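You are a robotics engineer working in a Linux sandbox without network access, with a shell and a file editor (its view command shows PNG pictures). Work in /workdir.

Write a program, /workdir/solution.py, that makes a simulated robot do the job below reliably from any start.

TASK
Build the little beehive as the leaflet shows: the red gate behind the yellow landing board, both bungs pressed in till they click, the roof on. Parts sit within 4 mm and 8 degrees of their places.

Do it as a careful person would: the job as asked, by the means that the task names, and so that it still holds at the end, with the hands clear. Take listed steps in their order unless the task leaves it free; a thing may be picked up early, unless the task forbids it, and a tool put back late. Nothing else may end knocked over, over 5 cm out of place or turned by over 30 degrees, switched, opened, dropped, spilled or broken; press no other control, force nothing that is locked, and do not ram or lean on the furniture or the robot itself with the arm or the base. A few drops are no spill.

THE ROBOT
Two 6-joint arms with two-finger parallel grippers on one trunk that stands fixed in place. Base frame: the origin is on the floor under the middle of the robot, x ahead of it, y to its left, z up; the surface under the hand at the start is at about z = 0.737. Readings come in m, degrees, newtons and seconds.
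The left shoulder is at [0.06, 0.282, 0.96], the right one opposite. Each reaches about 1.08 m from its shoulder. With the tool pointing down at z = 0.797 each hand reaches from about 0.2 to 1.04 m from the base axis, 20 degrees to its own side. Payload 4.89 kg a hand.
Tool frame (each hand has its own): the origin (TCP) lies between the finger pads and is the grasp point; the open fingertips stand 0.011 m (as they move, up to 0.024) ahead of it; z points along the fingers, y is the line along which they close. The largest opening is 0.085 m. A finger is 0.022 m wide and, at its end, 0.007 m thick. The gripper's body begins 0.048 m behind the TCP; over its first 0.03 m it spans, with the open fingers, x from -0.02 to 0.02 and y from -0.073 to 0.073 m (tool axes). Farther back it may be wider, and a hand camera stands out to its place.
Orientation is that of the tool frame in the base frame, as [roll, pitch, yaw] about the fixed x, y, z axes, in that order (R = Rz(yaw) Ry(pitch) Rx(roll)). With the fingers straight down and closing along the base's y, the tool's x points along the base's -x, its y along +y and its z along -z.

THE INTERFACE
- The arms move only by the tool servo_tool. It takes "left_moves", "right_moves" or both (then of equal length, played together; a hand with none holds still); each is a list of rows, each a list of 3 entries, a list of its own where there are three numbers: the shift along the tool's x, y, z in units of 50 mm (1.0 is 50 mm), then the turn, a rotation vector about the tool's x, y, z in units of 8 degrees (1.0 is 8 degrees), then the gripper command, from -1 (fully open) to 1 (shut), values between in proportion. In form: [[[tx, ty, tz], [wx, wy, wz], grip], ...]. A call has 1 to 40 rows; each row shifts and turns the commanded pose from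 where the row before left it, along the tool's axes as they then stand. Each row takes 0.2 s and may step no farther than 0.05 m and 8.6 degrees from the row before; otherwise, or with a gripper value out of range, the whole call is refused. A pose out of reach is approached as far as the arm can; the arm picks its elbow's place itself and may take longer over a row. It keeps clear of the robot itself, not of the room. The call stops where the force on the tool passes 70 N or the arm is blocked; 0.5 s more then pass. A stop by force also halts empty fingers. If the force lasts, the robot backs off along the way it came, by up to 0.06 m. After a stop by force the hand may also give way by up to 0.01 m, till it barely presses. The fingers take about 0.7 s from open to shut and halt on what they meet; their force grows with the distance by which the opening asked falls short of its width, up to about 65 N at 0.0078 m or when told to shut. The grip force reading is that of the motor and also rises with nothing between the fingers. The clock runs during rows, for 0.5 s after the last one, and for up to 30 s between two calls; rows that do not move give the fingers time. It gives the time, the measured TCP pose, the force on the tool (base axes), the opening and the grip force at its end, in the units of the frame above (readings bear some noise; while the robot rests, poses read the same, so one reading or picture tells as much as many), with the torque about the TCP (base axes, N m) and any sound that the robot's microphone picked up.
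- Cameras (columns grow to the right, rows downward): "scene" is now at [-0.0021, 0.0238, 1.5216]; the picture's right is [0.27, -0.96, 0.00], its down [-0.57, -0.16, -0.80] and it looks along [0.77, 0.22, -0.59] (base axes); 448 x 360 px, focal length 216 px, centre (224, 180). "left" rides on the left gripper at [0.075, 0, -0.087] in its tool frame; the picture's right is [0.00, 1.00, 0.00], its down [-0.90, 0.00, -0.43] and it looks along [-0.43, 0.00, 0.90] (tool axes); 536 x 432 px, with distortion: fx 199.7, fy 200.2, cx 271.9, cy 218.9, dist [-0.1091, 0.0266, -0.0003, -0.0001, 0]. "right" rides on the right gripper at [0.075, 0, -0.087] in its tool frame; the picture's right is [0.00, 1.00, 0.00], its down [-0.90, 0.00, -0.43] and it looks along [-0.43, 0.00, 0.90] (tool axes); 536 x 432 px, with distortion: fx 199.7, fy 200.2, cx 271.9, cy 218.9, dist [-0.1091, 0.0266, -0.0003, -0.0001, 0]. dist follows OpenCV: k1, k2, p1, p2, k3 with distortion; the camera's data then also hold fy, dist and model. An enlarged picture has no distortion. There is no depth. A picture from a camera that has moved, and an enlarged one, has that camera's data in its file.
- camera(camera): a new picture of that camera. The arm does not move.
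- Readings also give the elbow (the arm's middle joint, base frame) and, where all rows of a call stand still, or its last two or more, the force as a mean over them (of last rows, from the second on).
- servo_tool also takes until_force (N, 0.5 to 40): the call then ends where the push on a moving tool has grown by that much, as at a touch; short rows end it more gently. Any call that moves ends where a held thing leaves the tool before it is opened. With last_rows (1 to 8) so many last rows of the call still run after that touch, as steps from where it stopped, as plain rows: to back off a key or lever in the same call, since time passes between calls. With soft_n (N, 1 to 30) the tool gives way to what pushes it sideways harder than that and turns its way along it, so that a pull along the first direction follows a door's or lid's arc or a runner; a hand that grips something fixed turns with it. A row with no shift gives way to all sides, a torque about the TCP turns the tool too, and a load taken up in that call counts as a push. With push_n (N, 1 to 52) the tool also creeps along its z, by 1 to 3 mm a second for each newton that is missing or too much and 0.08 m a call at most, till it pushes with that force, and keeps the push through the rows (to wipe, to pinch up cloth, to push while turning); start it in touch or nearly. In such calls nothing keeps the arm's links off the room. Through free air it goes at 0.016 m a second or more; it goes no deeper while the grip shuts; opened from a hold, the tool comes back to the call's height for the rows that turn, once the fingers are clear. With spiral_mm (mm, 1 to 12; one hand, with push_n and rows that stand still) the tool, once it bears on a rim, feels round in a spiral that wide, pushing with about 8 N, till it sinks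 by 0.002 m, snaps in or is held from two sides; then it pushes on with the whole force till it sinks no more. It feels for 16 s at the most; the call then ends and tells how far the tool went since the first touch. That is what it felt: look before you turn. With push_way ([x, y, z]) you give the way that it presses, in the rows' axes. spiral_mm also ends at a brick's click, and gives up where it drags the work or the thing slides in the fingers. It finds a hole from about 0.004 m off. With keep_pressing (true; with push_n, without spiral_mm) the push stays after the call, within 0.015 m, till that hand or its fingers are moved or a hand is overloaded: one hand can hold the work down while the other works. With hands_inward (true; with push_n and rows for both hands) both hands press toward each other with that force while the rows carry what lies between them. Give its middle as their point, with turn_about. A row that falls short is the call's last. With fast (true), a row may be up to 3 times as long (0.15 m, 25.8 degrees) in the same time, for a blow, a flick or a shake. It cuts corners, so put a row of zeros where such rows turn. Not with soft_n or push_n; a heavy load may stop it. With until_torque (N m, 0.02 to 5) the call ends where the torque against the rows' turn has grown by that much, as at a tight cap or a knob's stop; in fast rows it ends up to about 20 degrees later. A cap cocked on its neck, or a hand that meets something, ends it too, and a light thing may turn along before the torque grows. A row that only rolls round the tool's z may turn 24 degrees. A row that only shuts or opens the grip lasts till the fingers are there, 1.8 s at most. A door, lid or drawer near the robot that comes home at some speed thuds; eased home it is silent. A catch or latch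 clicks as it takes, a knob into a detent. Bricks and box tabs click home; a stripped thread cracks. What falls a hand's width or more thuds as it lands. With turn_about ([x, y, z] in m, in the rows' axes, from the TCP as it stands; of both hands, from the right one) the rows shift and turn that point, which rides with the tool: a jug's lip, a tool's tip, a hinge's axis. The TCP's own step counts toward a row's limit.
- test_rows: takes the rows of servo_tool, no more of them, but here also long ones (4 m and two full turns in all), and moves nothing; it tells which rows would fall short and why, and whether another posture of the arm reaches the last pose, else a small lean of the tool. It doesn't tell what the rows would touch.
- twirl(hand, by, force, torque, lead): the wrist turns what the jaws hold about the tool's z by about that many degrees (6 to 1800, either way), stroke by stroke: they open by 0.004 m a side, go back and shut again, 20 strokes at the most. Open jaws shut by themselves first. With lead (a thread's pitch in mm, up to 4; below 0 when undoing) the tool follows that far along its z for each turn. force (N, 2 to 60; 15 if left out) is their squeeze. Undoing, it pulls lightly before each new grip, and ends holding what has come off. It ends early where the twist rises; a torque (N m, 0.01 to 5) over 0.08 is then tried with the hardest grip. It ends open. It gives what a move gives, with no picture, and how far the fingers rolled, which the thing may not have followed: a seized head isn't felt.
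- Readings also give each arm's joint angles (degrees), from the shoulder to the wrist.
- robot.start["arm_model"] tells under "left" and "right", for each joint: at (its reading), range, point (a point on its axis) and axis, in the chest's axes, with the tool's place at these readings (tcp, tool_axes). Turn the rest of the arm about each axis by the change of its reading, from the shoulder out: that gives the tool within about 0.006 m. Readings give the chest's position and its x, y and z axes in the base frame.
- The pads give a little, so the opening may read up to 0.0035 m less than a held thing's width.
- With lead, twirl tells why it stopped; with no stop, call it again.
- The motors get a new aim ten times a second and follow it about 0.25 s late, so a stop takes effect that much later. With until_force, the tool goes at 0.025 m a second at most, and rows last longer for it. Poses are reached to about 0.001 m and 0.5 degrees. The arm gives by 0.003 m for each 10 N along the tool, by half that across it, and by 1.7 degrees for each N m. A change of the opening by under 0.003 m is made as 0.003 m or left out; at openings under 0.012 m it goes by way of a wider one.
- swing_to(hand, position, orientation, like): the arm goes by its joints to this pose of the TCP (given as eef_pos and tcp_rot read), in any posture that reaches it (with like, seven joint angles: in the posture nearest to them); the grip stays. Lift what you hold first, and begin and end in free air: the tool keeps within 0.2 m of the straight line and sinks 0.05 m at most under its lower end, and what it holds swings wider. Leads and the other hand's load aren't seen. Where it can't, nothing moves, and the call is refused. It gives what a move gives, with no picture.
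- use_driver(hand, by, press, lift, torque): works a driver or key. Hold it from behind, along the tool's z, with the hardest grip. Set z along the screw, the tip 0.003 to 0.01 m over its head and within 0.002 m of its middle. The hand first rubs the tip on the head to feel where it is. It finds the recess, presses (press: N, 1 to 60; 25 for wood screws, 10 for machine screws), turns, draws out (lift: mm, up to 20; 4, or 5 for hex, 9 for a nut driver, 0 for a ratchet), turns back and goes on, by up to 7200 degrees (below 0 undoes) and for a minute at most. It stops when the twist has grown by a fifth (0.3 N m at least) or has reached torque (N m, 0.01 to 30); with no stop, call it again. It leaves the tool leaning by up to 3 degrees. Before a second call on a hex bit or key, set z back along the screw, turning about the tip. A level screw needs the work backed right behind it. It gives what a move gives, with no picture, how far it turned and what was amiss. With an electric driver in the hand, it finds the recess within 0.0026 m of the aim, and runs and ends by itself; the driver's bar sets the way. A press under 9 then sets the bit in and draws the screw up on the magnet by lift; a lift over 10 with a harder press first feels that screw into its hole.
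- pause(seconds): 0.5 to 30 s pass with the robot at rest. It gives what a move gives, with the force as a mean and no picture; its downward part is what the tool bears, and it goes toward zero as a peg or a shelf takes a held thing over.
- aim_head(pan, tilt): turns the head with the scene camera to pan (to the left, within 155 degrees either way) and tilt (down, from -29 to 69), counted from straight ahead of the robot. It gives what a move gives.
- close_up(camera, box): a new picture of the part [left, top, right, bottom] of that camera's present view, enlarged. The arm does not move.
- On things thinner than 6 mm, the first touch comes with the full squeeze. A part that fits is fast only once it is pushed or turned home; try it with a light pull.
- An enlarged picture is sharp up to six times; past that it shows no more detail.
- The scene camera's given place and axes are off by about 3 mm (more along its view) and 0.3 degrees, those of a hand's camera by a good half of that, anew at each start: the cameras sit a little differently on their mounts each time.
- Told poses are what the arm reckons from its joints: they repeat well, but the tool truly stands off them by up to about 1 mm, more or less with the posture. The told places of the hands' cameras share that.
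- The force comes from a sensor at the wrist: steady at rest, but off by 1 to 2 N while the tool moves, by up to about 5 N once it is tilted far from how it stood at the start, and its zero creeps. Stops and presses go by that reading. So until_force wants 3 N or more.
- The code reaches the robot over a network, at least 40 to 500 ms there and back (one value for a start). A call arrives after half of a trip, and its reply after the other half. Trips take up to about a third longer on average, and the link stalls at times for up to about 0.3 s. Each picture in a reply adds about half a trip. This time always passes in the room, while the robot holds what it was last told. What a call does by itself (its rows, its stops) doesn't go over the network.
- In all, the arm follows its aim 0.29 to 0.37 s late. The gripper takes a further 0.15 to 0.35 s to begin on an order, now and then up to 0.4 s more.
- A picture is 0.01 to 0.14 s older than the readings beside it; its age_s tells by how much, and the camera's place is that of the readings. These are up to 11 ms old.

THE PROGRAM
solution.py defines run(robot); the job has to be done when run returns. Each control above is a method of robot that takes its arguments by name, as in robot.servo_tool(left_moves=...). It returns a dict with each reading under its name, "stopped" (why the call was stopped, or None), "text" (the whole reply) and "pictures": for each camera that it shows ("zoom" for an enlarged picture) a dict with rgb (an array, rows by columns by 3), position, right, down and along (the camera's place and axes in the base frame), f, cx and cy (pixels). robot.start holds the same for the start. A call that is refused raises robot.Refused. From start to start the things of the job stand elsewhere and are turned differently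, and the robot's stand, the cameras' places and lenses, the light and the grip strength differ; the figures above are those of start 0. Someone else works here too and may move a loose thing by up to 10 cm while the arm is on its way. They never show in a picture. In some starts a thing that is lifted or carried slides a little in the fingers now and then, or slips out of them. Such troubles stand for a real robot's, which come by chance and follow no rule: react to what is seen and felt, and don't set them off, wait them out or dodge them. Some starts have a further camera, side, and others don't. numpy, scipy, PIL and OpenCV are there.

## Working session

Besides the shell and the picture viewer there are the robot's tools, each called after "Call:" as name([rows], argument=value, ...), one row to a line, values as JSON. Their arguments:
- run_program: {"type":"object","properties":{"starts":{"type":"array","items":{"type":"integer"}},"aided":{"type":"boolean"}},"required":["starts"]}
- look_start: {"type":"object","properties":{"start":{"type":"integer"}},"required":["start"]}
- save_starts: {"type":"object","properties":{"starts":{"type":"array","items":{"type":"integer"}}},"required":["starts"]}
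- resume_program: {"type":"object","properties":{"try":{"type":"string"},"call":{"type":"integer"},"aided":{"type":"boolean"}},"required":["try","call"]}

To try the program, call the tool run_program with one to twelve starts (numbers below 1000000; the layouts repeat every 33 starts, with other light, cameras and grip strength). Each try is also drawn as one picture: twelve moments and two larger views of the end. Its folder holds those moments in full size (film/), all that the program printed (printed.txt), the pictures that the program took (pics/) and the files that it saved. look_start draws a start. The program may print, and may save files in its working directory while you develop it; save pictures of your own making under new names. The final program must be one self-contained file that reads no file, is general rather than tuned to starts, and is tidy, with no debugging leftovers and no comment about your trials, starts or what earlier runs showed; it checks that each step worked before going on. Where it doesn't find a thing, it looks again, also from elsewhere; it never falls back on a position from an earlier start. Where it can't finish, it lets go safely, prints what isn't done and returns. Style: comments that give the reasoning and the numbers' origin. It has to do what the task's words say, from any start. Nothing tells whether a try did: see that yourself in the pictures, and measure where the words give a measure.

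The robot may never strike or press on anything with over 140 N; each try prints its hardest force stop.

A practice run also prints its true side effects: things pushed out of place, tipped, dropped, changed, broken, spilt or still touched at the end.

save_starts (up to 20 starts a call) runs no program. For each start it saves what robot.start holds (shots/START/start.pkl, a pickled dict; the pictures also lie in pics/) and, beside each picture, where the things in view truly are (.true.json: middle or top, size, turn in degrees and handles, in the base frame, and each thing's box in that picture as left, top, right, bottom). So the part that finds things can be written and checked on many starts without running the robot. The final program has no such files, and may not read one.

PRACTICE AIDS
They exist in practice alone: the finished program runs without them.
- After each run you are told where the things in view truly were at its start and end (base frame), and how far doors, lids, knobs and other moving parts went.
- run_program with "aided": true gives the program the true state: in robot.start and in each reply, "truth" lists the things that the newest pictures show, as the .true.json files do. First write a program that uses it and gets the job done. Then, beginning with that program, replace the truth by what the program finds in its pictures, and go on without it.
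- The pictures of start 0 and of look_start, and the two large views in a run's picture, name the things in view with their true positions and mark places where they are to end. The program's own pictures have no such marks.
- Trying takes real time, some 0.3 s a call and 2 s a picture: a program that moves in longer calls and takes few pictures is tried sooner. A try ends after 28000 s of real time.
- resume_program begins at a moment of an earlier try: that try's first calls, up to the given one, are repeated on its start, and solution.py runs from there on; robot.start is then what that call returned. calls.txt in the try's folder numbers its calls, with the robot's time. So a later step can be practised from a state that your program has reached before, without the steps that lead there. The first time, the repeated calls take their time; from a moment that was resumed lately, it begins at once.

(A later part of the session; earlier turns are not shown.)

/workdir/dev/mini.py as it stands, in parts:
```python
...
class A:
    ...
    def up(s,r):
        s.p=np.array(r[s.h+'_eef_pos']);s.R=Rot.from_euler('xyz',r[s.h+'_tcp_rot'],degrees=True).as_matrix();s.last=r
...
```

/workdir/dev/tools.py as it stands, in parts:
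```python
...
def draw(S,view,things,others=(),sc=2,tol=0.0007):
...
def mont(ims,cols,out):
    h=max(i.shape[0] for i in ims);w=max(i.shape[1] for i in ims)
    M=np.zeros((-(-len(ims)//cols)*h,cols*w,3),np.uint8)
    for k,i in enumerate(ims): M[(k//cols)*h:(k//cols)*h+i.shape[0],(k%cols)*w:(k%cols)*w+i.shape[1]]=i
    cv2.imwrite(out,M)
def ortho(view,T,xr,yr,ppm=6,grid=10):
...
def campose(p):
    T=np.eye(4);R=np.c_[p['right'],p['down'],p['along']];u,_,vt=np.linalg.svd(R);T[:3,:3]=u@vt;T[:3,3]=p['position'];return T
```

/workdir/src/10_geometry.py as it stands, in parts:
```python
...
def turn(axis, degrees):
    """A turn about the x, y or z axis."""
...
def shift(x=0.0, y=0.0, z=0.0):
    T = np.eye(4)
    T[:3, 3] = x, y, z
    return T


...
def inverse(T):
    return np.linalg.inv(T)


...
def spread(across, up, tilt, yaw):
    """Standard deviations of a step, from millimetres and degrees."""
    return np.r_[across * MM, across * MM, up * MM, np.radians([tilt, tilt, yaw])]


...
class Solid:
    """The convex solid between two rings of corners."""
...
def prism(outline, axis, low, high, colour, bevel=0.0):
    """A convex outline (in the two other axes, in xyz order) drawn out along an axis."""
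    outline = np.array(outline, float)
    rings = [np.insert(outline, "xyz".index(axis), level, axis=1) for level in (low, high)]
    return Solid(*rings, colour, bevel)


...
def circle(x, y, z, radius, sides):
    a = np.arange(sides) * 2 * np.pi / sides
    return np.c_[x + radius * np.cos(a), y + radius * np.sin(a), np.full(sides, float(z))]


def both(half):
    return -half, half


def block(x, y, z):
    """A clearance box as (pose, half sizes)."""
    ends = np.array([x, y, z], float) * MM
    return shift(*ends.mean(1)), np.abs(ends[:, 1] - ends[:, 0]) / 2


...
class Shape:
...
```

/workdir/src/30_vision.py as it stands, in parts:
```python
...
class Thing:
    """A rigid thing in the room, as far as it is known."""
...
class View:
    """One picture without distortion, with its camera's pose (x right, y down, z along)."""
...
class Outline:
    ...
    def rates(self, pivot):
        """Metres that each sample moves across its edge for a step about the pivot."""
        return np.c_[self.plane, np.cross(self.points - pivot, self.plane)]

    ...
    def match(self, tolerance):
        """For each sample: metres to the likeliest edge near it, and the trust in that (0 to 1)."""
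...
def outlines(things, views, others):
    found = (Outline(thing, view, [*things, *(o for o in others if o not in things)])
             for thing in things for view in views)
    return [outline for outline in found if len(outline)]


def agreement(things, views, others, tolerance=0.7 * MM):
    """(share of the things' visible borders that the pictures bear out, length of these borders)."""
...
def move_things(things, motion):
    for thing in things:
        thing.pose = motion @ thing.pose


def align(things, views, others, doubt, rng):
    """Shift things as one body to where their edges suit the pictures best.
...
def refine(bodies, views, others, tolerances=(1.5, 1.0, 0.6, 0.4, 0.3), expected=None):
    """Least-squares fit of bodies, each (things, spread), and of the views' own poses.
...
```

View /workdir/tmp/a.png

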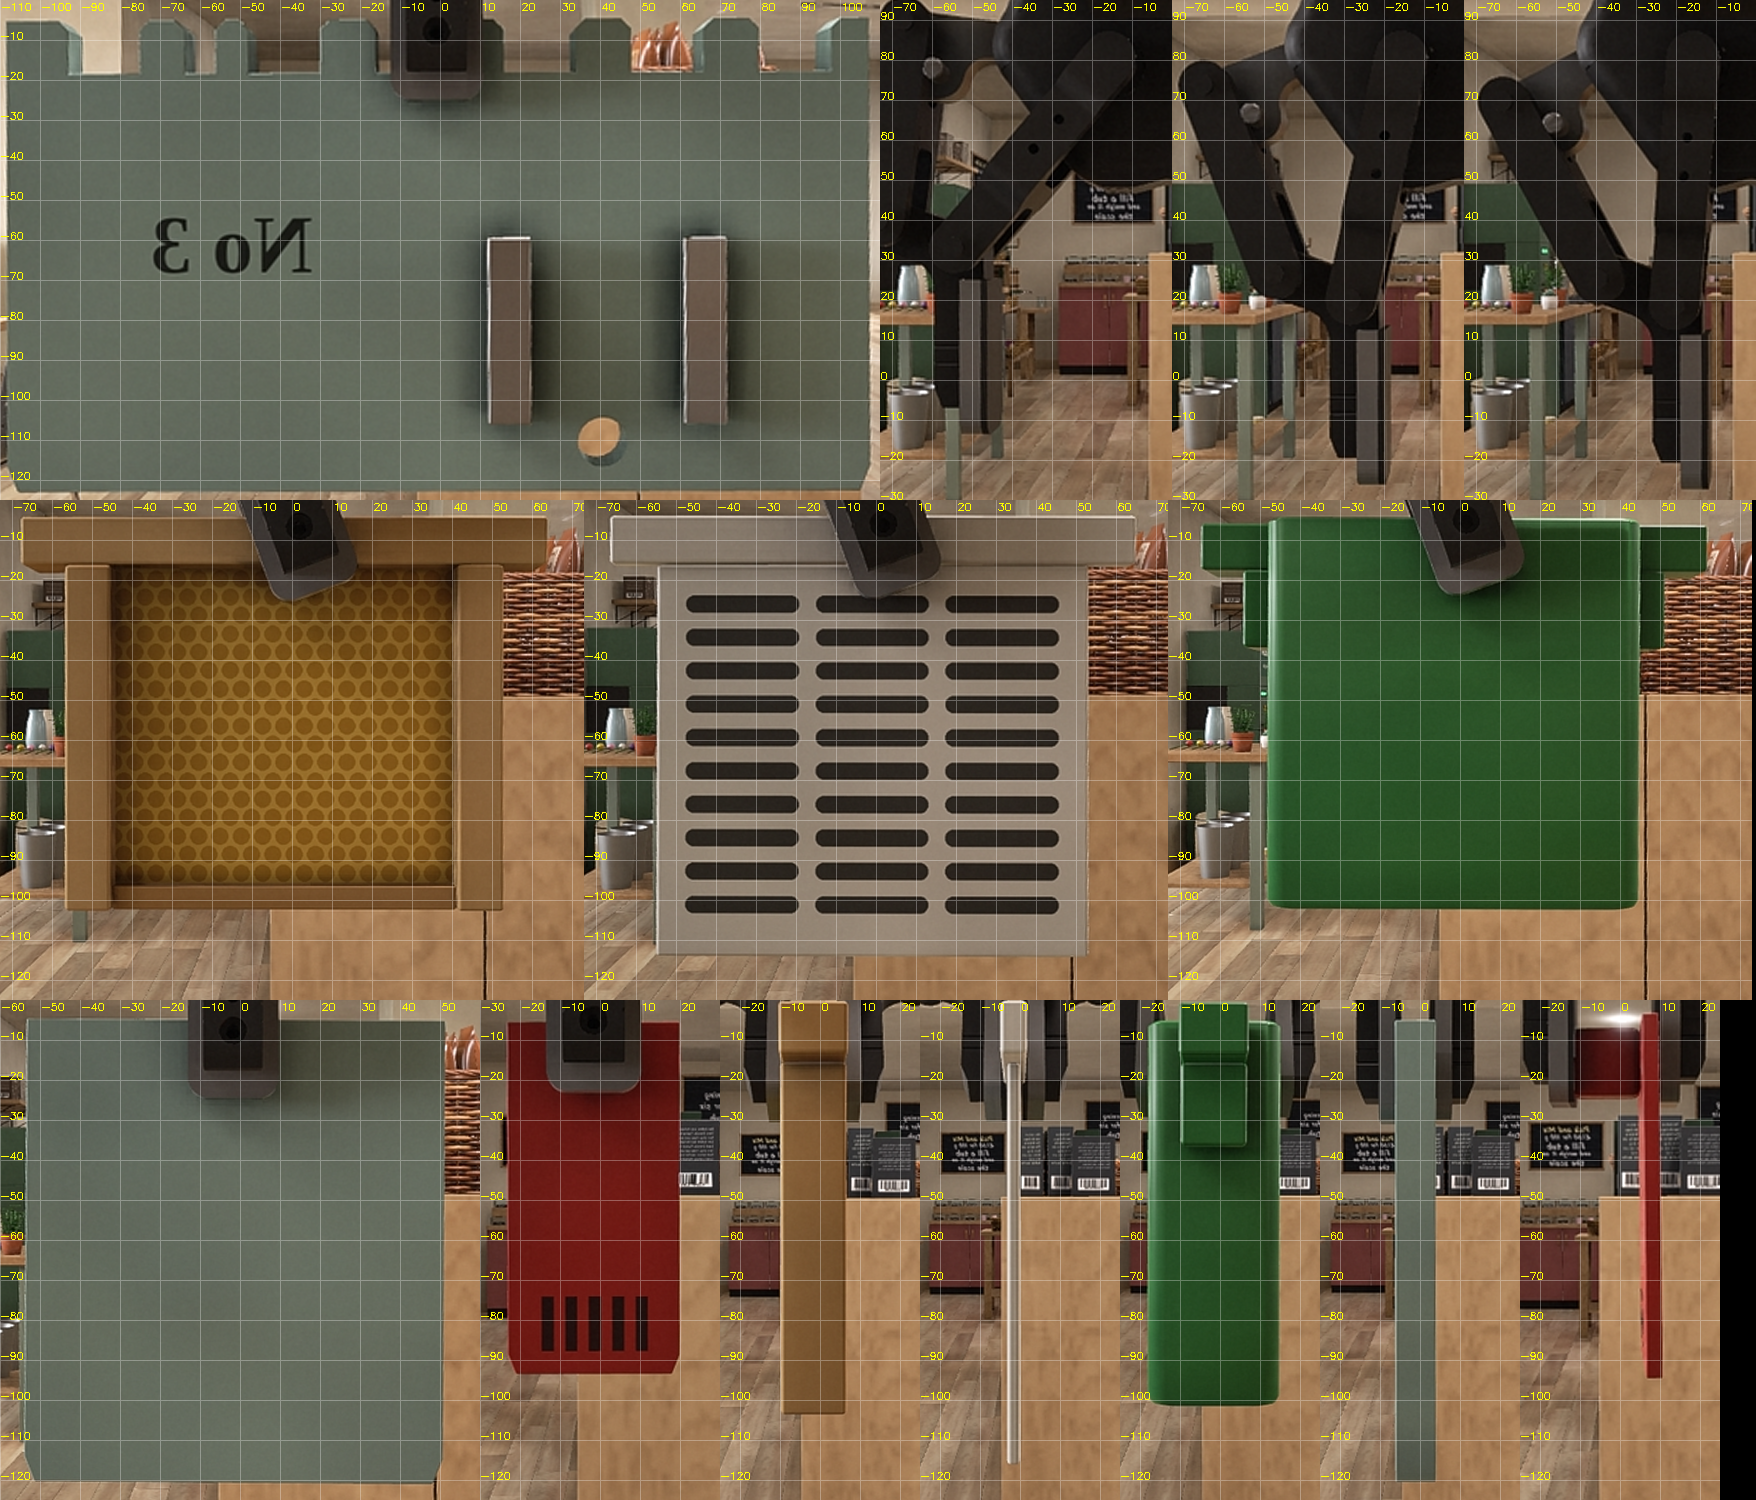

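View /workdir/tmp/b.png

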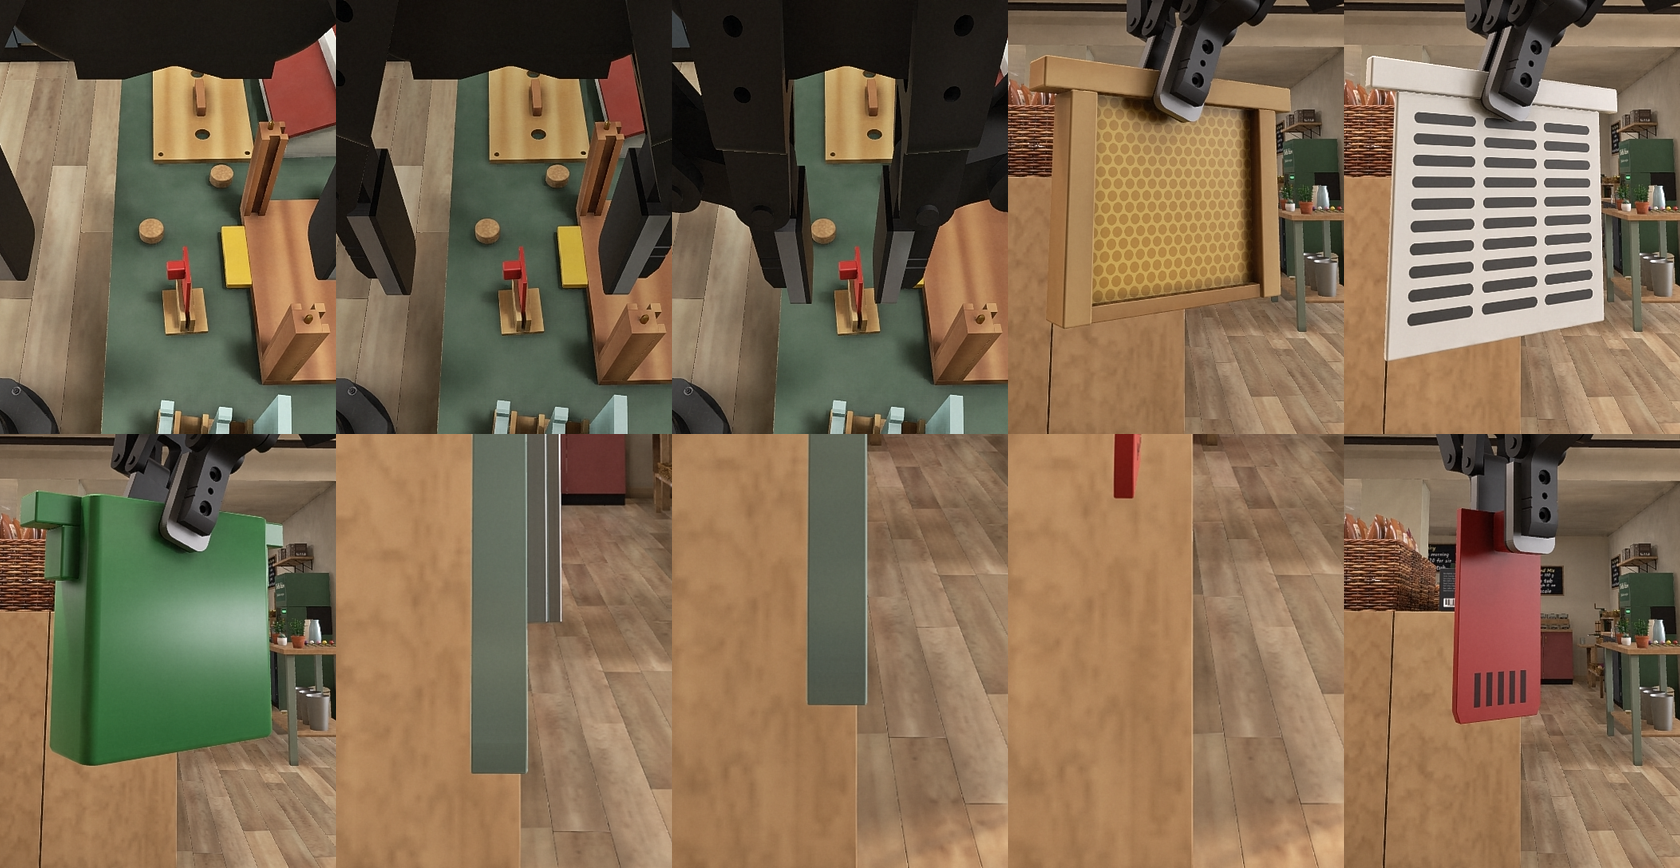

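```bash
cd /workdir; cat > tmp/o2.py <<'EOF'
import sys,pickle;sys.path.insert(0,'dev')
from tools import *
exec(open('src/10_geometry.py').read());exec(open('src/30_vision.py').read())
P,T=pickle.load(open('runs/004_start16/survey.pkl','rb'))
V=[View(p,campose(p),None) for p in P]
z=0.733
W=shift(0.581,-0.195,z)@turn('z',-97);F=shift(0.897,-0.057,z)@turn('z',-85);G=shift(0.559,0.061,z)@turn('z',-86)@shift(0,0.009,0);R=shift(0.789,0.466,z)@turn('z',-87)
YZ=turn('z',90)@turn('x',90);XZ=turn('x',90)
a=np.hstack([ortho(V[15],W@shift(0,0,0.022),(-130,130),(-70,70),3),ortho(V[22],F@shift(0,0,0.124),(-140,140),(-70,70),3)])
b=np.hstack([ortho(V[23],F@shift(0,-0.0655,0)@XZ,(-140,140),(-5,135),3),ortho(V[8],R@shift(-0.14,0,0)@YZ,(-10,100),(-40,100),3),ortho(V[14],G@shift(-0.03,0,0)@YZ,(-35,35),(-15,55),6)])
P2,_=pickle.load(open('runs/005_start12/survey.pkl','rb'))
c=[ortho(V[16],W@shift(0,-0.054,0.008)@XZ,(-110,110),(50,125),4)]
c=[np.vstack([c[0],ortho(V[16],W@shift(0,-0.066,0.0)@XZ,(-130,90),(-5,50),4)])]
for p in P2[-2:]:
    c.append(ortho(View(p,campose(p),None),shift(*p['other'][0])@XZ,(-110,70),(-25,235),2,20))
mont([a,b,np.hstack(c)],1,'tmp/a.png')
EOF
python3 tmp/o2.py
```

```text
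(no output)
```

View /workdir/tmp/a.png

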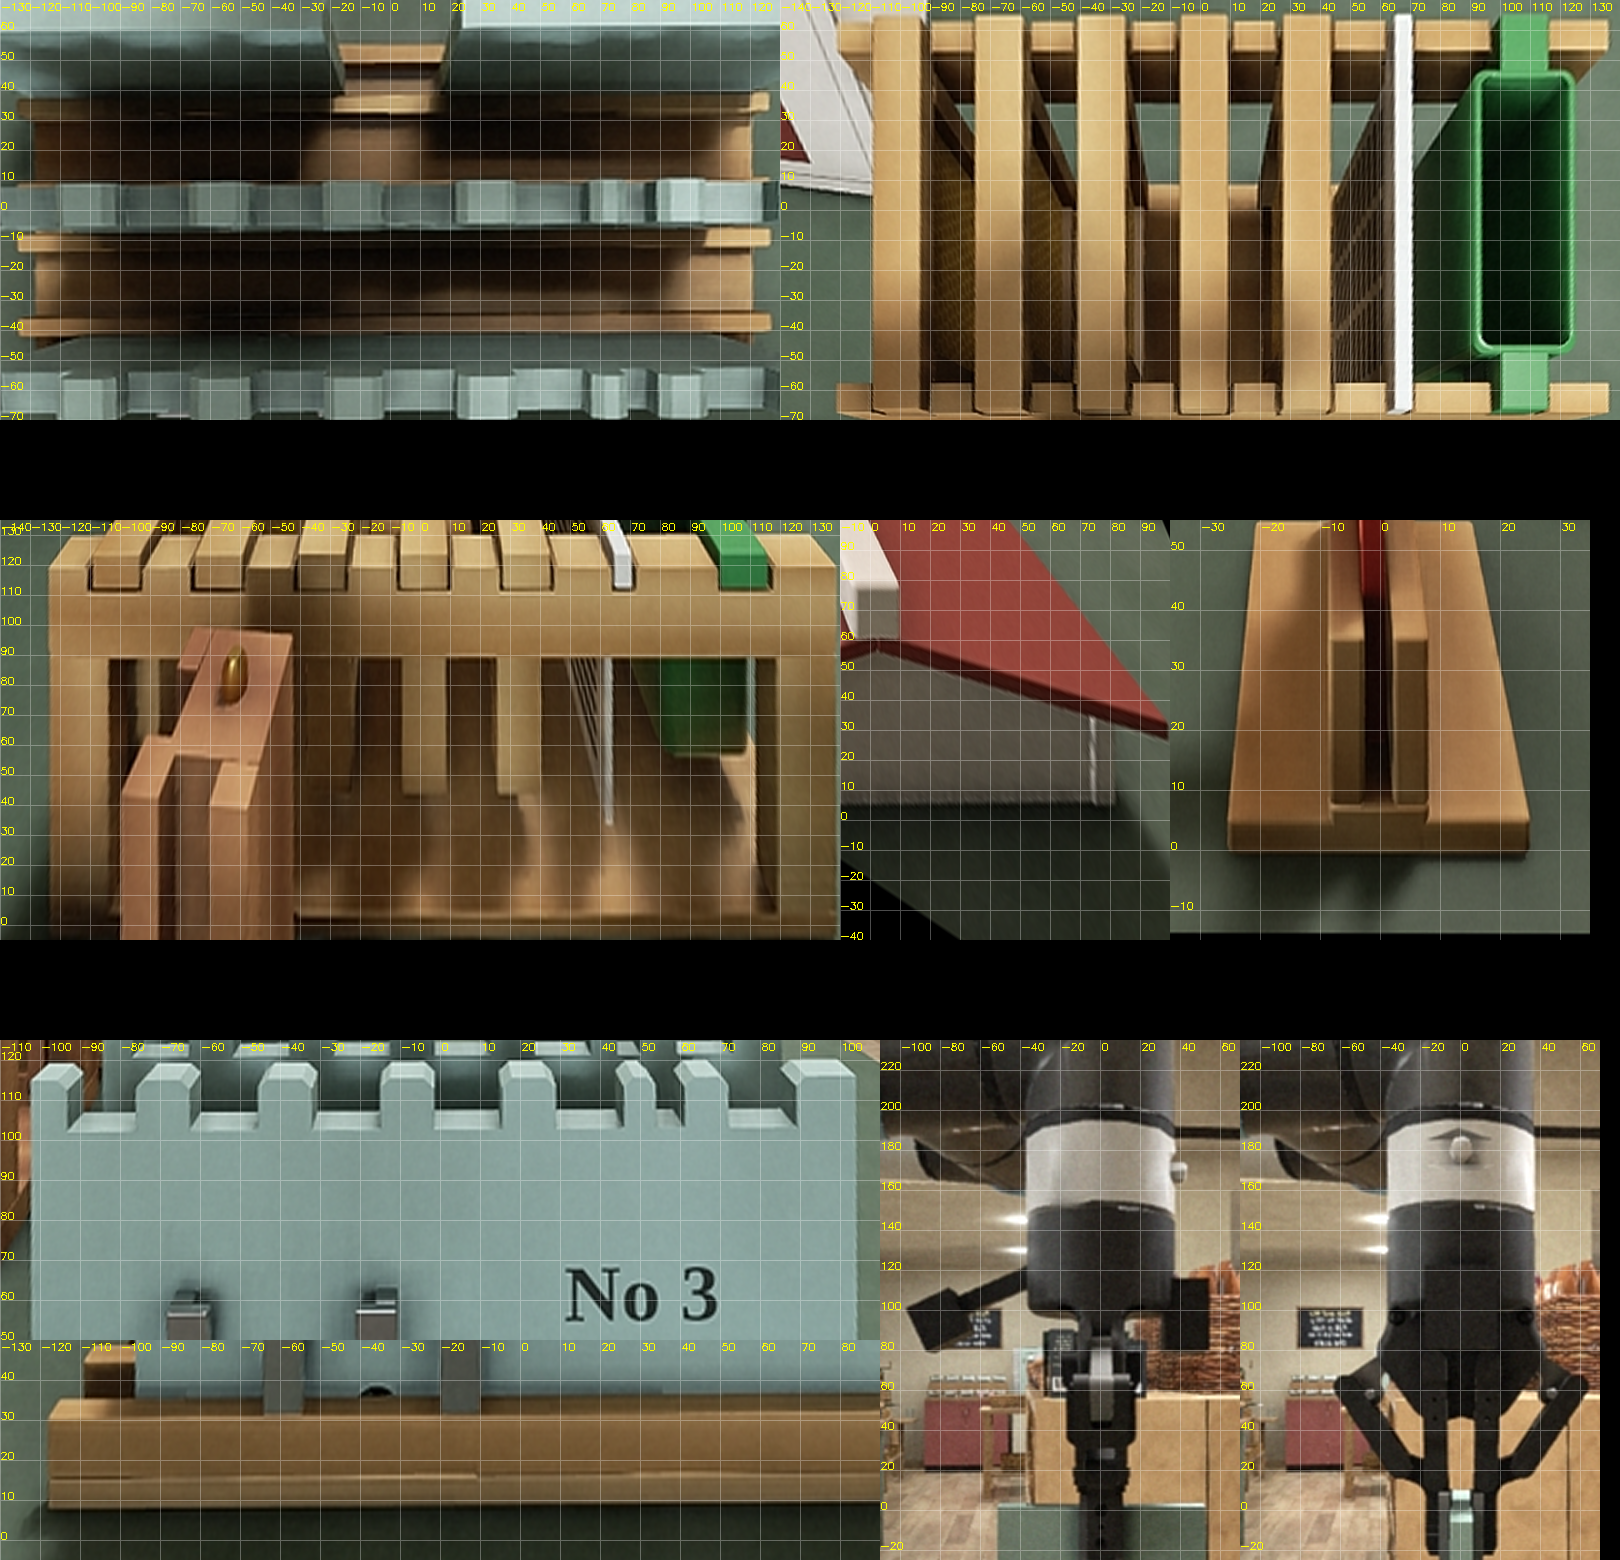

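```bash
cd /workdir; cat > src/20_parts.py <<'EOF'


# ----------------------------------------------------------------------------
# The kit. Sizes in millimetres, measured from close-ups of the parts. Every
# part has its axes as in the finished hive: x along it (the feeder at +x),
# the landing board toward -y, z up.
# ----------------------------------------------------------------------------

SIGNS = (-1, 1)
FRAME_NOTCHES = (-87, -56, -25, 6, 37)
EXCLUDER_NOTCH, FEEDER_NOTCH = 58, 82
GATE_X = -40
BUNG_X = 75


def floor_shape():
    solids = [box(both(128), both(75), (0, 12), "cedar"),
              box((GATE_X - 45, GATE_X + 45), (-105, -75), (0, 12), "yellow", 1.5)]
    blocks = [block(both(128), both(75), (0, 12)), block((GATE_X - 45, GATE_X + 45), (-105, -75), (0, 12))]
    for i, j in itertools.product(SIGNS, SIGNS):
        # A post is a core and three lips, which leave a groove for each of two walls.
        for x, y in (((106, 128), (53, 75)), ((100, 106), (66.2, 75)),
                     ((100, 108.3), (47, 54.8)), ((119.7, 128), (47, 53))):
            solids.append(box(i * np.array(x), j * np.array(y), (12, 132), "cedar"))
        pin = i * 117, j * 64
        solids.append(Solid(circle(*pin, 132, 3, 6), circle(*pin, 142, 2, 6), "wood"))
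        blocks += [block((i * 100, i * 128), (j * 47, j * 75), (12, 132)),
                   block((pin[0] - 3, pin[0] + 3), (pin[1] - 3, pin[1] + 3), (132, 142))]
    return Shape(solids, blocks)


def eased(half, top):
    """A board's outline with its two lower corners cut off."""
    return [(-half + 1.5, 0), (half - 1.5, 0), (half, 5), (half, top), (-half, top), (-half, 5)]


def end_wall_shape():
    return Shape([prism(eased(52, 115), "x", -5, 5, "pale")], [block(both(5), both(52), (0, 115))])


def long_wall_shape(numbered):
    solids = [prism(eased(105, 102), "y", -5, 5, "pale")]
    blocks = [block(both(105), both(5), (0, 115))]
    notches = [(x, 8.6) for x in FRAME_NOTCHES] + [(EXCLUDER_NOTCH, 3.6), (FEEDER_NOTCH, 8.6)]
    starts, ends = [-105] + [x + half for x, half in notches], [x - half for x, half in notches] + [105]
    for a, b in zip(starts, ends):
        right = [(b, 115)] if b == 105 else [(b, 112), (b - 3, 115)]
        left = [(a, 115)] if a == -105 else [(a + 3, 115), (a, 112)]
        solids.append(prism([(a, 102), (b, 102)] + right + left, "y", -5, 5, "pale"))
    if numbered:  # the two rails that the gate runs in
        for i in SIGNS:
            solids += [box((GATE_X + i * 22.7, GATE_X + i * 28.7), (-10.4, -5), (16, 60), "steel", 0.5),
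                       box((GATE_X + i * 18, GATE_X + i * 28.7), (-13.4, -10.4), (16, 60), "steel", 0.5)]
            blocks.append(block((GATE_X + i * 18, GATE_X + i * 28.7), (-13.4, -5), (16, 60)))
    return Shape(solids, blocks)


def gate_shape():
    return Shape([prism(eased(22, 90), "y", -2, 2, "red"), box(both(6), (-20, -2), (68, 86), "red", 1.5)],
                 [block(both(22), both(2), (0, 90)), block(both(6), (-20, -2), (68, 86))])


def frame_shape():
    """Hanging parts have their origin in their top face."""
    solids = [box(both(8), both(65.5), (-12, 0), "wood", 0.5), box(both(5), both(43.5), (-98, -92), "wood", 0.5),
              box(both(1), both(43.5), (-92, -12), "yellow")]
    solids += [box(both(8), (j * 43.5, j * 54.5), (-98, -12), "wood", 0.5) for j in SIGNS]
    return Shape(solids, [block(both(8), both(65.5), (-12, 0)), block(both(8), both(54.5), (-98, -12))])


def excluder_shape():
    return Shape([box(both(3), both(65.5), (-12, 0), "white", 0.5), box(both(1.5), both(54.5), (-110, -12), "white", 0.5)],
                 [block(both(3), both(65.5), (-12, 0)), block(both(1.5), both(54.5), (-110, -12))])


def feeder_shape():
    solids = [box(both(17), both(47.5), (-98, 0), "green", 2.0)]
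    for j in SIGNS:
        solids += [box(both(8), (j * 47.5, j * 65.5), (-12, 0), "green", 0.5),
                   box(both(8), (j * 47.5, j * 54.5), (-32, -12), "green", 0.5)]
    return Shape(solids, [block(both(17), both(47.5), (-98, 0)), block(both(8), both(65.5), (-12, 0)),
                          block(both(8), both(54.5), (-32, -12))])


def crown_shape():
    holes = [(i * 117, j * 64, 4) for i in SIGNS for j in SIGNS] + [(i * BUNG_X, 0, 11.3) for i in SIGNS]
    return Shape([box(both(128), both(75), (0, 6), "wood"), box(both(35), both(7), (6, 24), "cedar", 1.5)],
                 [block(both(128), both(75), (0, 6)), block(both(35), both(7), (6, 24))],
                 [(x, y, z, radius, facing) for x, y, radius in holes for z, facing in ((6, 1), (0, -1))])


def bung_shape():
    return Shape([Solid(circle(0, 0, 6, 16, 24), circle(0, 0, 20, 16, 24), "cork"),
                  Solid(circle(0, 0, 0, 10.5, 12), circle(0, 0, 6, 11, 12), "cork")],
                 [(turn("z", a) @ shift(z=10 * MM), np.array([14.8, 6.2, 10]) * MM) for a in (0, 45, 90, 135)])


def roof_shape():
    solids = [prism([(-82, 0), (82, 0), (82, 33), (0, 60), (-82, 33)], "x", -135, 135, "white"),
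              box(both(143), both(7), (62, 83), "white", 1.5)]
    blocks = [block(both(135), both(82), (0, 33)), block(both(143), both(7), (62, 83))]
    for j in SIGNS:
        solids.append(prism([(0, 60), (j * 93, 29.5), (j * 94, 33), (0, 64)], "x", -143, 143, "maroon"))
        blocks.append((shift(0, j * 45 * MM, 42 * MM) @ turn("x", -j * 18), np.array([143, 50, 7]) * MM))
    return Shape(solids, blocks)


def wall_rack_shape():
    solids = [box(both(125), both(61), (0, 8), "wood", 1.0)]
    solids += [box(both(125), (y - 3, y + 3), (8, 22), "wood", 1.0) for y in (-57.7, -38.5, -8.7, 8.7, 36.3, 53.7)]
    return Shape(solids, [block(both(125), both(61), (0, 22))])


RACK_NOTCHES = (-102, -68, -34, 0, 34, 66, 106)  # five frames, the excluder, the feeder


def frame_rack_shape():
    solids = [box((-124, 136), both(65.5), (0, 8), "wood", 0.5)]
    blocks = [block((-124, 136), both(65.5), (0, 8))]
    halves = [8.7] * 5 + [3.7, 8.7]
    starts = [-124] + [x + half for x, half in zip(RACK_NOTCHES, halves)]
    ends = [x - half for x, half in zip(RACK_NOTCHES, halves)] + [136]
    for j in SIGNS:
        y = j * 55.5, j * 65.5
        solids.append(box((-124, 136), y, (96, 118), "wood"))
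        solids += [box(x, y, (118, 126), "wood") for x in zip(starts, ends)]
        solids += [box(x, y, (8, 96), "wood", 0.5) for x in ((-124, -112), (124, 136))]
        blocks.append(block((-124, 136), y, (8, 126)))
    return Shape(solids, blocks)


def stand_shape():
    solids = [box(both(30), both(25), (0, 5), "wood", 0.5), box(both(30), both(7.7), (5, 8), "wood", 0.5)]
    solids += [box(both(30), (j * 2.7, j * 7.7), (8, 36), "wood", 0.5) for j in SIGNS]
    return Shape(solids, [block(both(30), both(25), (0, 5)), block(both(30), both(7.7), (5, 36))])


def place(x=0.0, y=0.0, z=0.0, yaw=0.0):
    return shift(x * MM, y * MM, z * MM) @ turn("z", yaw)
EOF
cat > dev/dims.py <<'EOF'
import sys,pickle,time;sys.path.insert(0,'dev')
from tools import *
for f in('10_geometry','20_parts','30_vision'):exec(open(f'src/{f}.py').read())
rng=np.random.default_rng(0)
def faces(things,views,others,sym=(0,1)):
    # joint solve: face offsets + per-view pose
    keys={};rows=[]
    for vi,v in enumerate(views):
      for ti,t in enumerate(things):
        for o in outlines([t],[v],others):
            m,tr=o.match(0.0008);s=t.shape
            for k,i in enumerate(o.index):
                if tr[k]<0.15 or s.kinds[i] in(SMOOTH,):continue
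                na,nb=s.normals_a[i],s.normals_b[i];pl=t.pose[:3,:3].T@o.plane[k]
                c=np.linalg.lstsq(np.c_[na,nb],pl,rcond=None)[0];ent=[]
                for n,cc in((na,c[0]),(nb,c[1])):
                    if s.kinds[i]==RIM and n is nb:
                        big=abs(s.points[i][1])<0.03
                        ent+=[(keys.setdefault((t.name,'hole r',big),len(keys)),cc)]+[(keys.setdefault((t.name,'hole'+'xy'[a],big),len(keys)),cc*n[a]*np.sign(s.points[i][a])) for a in((0,) if big else(0,1))];continue
                    d=n@s.points[i];nn=n.copy()
                    for a in sym:
                        if s.points[i][a]<0: nn[a]*=-1
                    a=np.abs(nn).argmax()
                    key=(t.name,'-+'[int(nn[a]>0)]+'xyz'[a],round(d*1000*np.sign(nn[a]),1)) if abs(nn[a])>0.9999 else (t.name,str(nn.round(2)+0),round(d*1000,1))
                    if t.name=='bung' and a<2:key=(t.name,'r',round(d*1000))
                    ent.append((keys.setdefault(key,len(keys)),cc))
                rows.append((vi,ti,o.rates(things[0].middle)[k],ent,m[k],tr[k]*o.weights[k]/((0.4/o.scale[k])**2+1e-8)))
    K=len(keys);nv=len(views);N=K+6*nv+6*len(things)
    A=np.zeros((len(rows),N));b=np.zeros(len(rows));w=b.copy()
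    for r,(vi,ti,J,ent,m,ww) in enumerate(rows):
        for k,c in ent:A[r,k]+=c
        A[r,K+6*vi:K+6*vi+6]=J;A[r,K+6*(nv+ti):K+6*(nv+ti)+6]=J;b[r]=m;w[r]=ww
    pr=np.r_[np.full(K,1e-3),np.tile(spread(.5,.5,.1,.1),nv),np.tile(spread(2,2,1,1),len(things))];ww=w
    for it in range(6):
        x=np.linalg.solve(A.T@(A*ww[:,None])+np.diag(pr**-2.),A.T@(ww*b));ww=w/(1+((A@x-b)/0.0003)**2)
        pr[:K]=np.maximum(np.abs(x[:K]),0.0002)*1.5
    last=None
    for key,k in sorted(keys.items()):
        n=(np.abs(A[:,k])>0.3).sum()
        if n>=4 and abs(x[k])>TH:
            if key[0]!=last:print('\n',key[0],end=': ');last=key[0]
            v=x[k]*1000
            print(f"{key[1]}{key[2]}->{key[2]+(-v if key[1][0]=='-' or key[1]=='hole r' else v):.2f}({n})",end=' ')
TH=0.00017
if __name__=='__main__':
    P,T=pickle.load(open('runs/004_start16/survey.pkl','rb'))
    V=[View(p,campose(p),spread(1.5,1.5,0.15,0.15)) for p in P]
    z=0.733
    W=shift(0.581,-0.195,z)@turn('z',-97);F=shift(0.897,-0.057,z)@turn('z',-85);G=shift(0.559,0.061,z)@turn('z',-86)@shift(0,0.009,0)
    fr=frame_shape();ew=end_wall_shape()
    groups={'hive':[Thing('floor',floor_shape(),shift(0.71,0.097,z)@turn('z',-89)@shift(0,0.015,0))],
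     'crown':[Thing('crown',crown_shape(),shift(0.6,0.442,z)@turn('z',-89))],
     'roof':[Thing('roof',roof_shape(),shift(0.789,0.466,z)@turn('z',-87))],
     'bung':[Thing('bung',bung_shape(),shift(0.624,0.274,z))],
     'gate':[Thing('gate',gate_shape(),G@place(z=8)),Thing('stand',stand_shape(),G)],
     'walls':[Thing('lw',long_wall_shape(False),W@place(0,0,8)),Thing('lw',long_wall_shape(True),W@place(0,-45,8)),Thing('end',ew,W@place(-68,45,8,90)),Thing('end',ew,W@place(68,45,8,90)),Thing('wrack',wall_rack_shape(),W)],
     'frames':[Thing('frack',frame_rack_shape(),F)]+[Thing(n,s,F@place(x,0,130)) for n,s,x in zip(['frame']*5+['exc','feed'],[fr]*5+[excluder_shape(),feeder_shape()],RACK_NOTCHES)]}
    allt=[t for g in groups.values() for t in g]
    ims=[]
    for name in sys.argv[1].split(','):
        g=groups[name];vs=[v for v,p in zip(V,P) if p['name']==name];t0=time.time()
        align(g,vs,allt,spread(2,2,0.2,0.7),rng)
        for v in vs:
            a=g[0].pose.copy();align(g,[v],allt,spread(1.5,1.5,0.1,0.1),rng);M=a@inverse(g[0].pose);move_things(g+[v],M)
        refine([([t],spread(1,1,0.4,0.4)) for t in g],vs,allt,(1.5,1,1,.6,.6,.4,.3))
        print('\n==',name,[len(t.shape.points) for t in g],'%.1fs'%(time.time()-t0),[round(agreement([t],vs,allt)[0],2) for t in g])
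        if len(g)>1:print([(inverse(g[0].pose)@t.pose)[:3,3]*1000 for t in g[1:]])
        faces(g,vs,allt,{'hive':(0,1),'crown':(0,1),'roof':(0,1),'bung':(),'gate':(0,),'walls':(),'frames':(1,)}[name])
    if len(sys.argv)>2: mont([draw(globals(),V[int(i)],groups[P[int(i)]['name']],allt,sc=1.5)[::-1,::-1] for i in sys.argv[2].split(',')],2,'tmp/a.png')
EOF
python3 dev/dims.py hive,crown,roof,bung,gate,walls,frames 2,8,17,24 | sed 's/np.float64//g; s/array//g'
```

```text
== hive [852] 0.4s [(0.78)]

 floor: +x85.0->84.79(24) +y54.8->55.47(153) +z12.0->15.29(45) +z142.0->141.10(30) -x100.0->100.18(442) -y66.2->66.57(146) -y75.0->75.39(32) -z-0.0->1.83(10) [-0.86  0.5   0.09]-55.1->-54.91(45) [-0.86 -0.5   0.09]-118.9->-118.72(65) [0.86 0.5  0.09]146.8->147.24(17) 
== crown [372] 0.1s [(0.97)]

 crown: +y7.0->6.51(47) +z24.0->22.67(21) -z-0.0->-1.35(18) hole rFalse->-0.22(96) 
== roof [497] 0.1s [(0.86)]

 roof: +x143.0->142.81(137) +y7.0->7.78(126) +z83.0->81.68(29) -z62.0->62.73(41) [0.   0.31 0.95]60.8->62.13(190) 
== bung [168] 0.0s [(0.98)]

 bung: -z6.0->6.78(9) 
== gate [112, 150] 0.2s [(0.85), (0.98)]
[([-0.06, -0.17, -8.03])]

 gate: +z86.0->85.82(7) 
 stand: +y-2.7->-2.20(17) +y7.7->8.35(23) +z5.0->5.30(16) +z36.0->35.55(31) -y-7.7->-8.04(26) 
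== walls [362, 480, 118, 118, 436] 1.0s [(0.89), (0.86), (0.92), (0.86), (0.62)]
[([  0.03, -44.9 ,  -0.01]), ([-68.2 ,  45.14,  -0.11]), ([68.19, 45.36, -0.1 ]), ([ 0.25,  0.53, -6.26])]

 lw: +x-58.0->-58.21(30) +x-11.3->-11.88(25) +x54.4->54.16(40) +x73.4->72.68(30) +x105.0->105.25(99) +y-10.4->-10.10(9) +z102.0->101.53(98) +z115.0->114.60(510) -x-68.7->-67.93(28) -x-22.0->-21.82(29) -x14.6->14.82(42) -x45.6->45.79(47) -x61.6->61.40(36) -x90.6->90.03(61) -z16.0->16.95(12) [-0.71  0.    0.71]15.1->15.51(56) [-0.71  0.    0.71]35.6->35.82(47) [0.71 0.   0.71]131.1->130.71(42) 
 wrack: +y-54.7->-55.50(30) +y-35.5->-35.00(11) +y11.7->11.06(18) +y56.7->56.38(26) +z22.0->23.38(80) -x-125.0->-125.56(42) -y-61.0->-57.73(37) -y-60.7->-57.53(19) -y-41.5->-40.07(9) -y5.7->5.10(4) -y33.3->33.50(15) 
== frames [780, 304, 304, 304, 304, 304, 142, 192] 0.9s [(0.82), (0.86), (0.81), (0.86), (0.95), (0.79), (0.92), (0.61)]
[([-102.66,    1.15,  129.34]), ([-68.67,   0.92, 129.52]), ([-34.75,   0.81, 129.49]), ([ -0.68,   0.55, 129.43]), ([ 33.31,   0.72, 129.26]), ([ 65.3 ,   0.17, 129.5 ]), ([105.04,   0.69, 128.92])]

 exc: +y54.5->53.76(45) -z-12.0->-11.83(25) 
 feed: +y47.5->47.20(36) 
 frack: +x62.3->61.99(12) +x97.3->96.76(4) +x136.0->135.04(132) +y65.5->66.03(525) +z8.0->10.72(12) +z126.0->125.79(462) -x-124.0->-125.03(44) -x69.7->69.88(23) -x124.0->123.18(12) -y55.5->55.95(299) -z-0.0->3.53(12) -z96.0->96.19(25) 
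 frame: +x1.0->1.69(55) +y43.5->43.09(29) +y65.5->65.32(189) -x-8.0->-7.81(257) -x-5.0->-5.29(11) -y43.5->43.08(64) -z-12.0->-11.82(87) 
```

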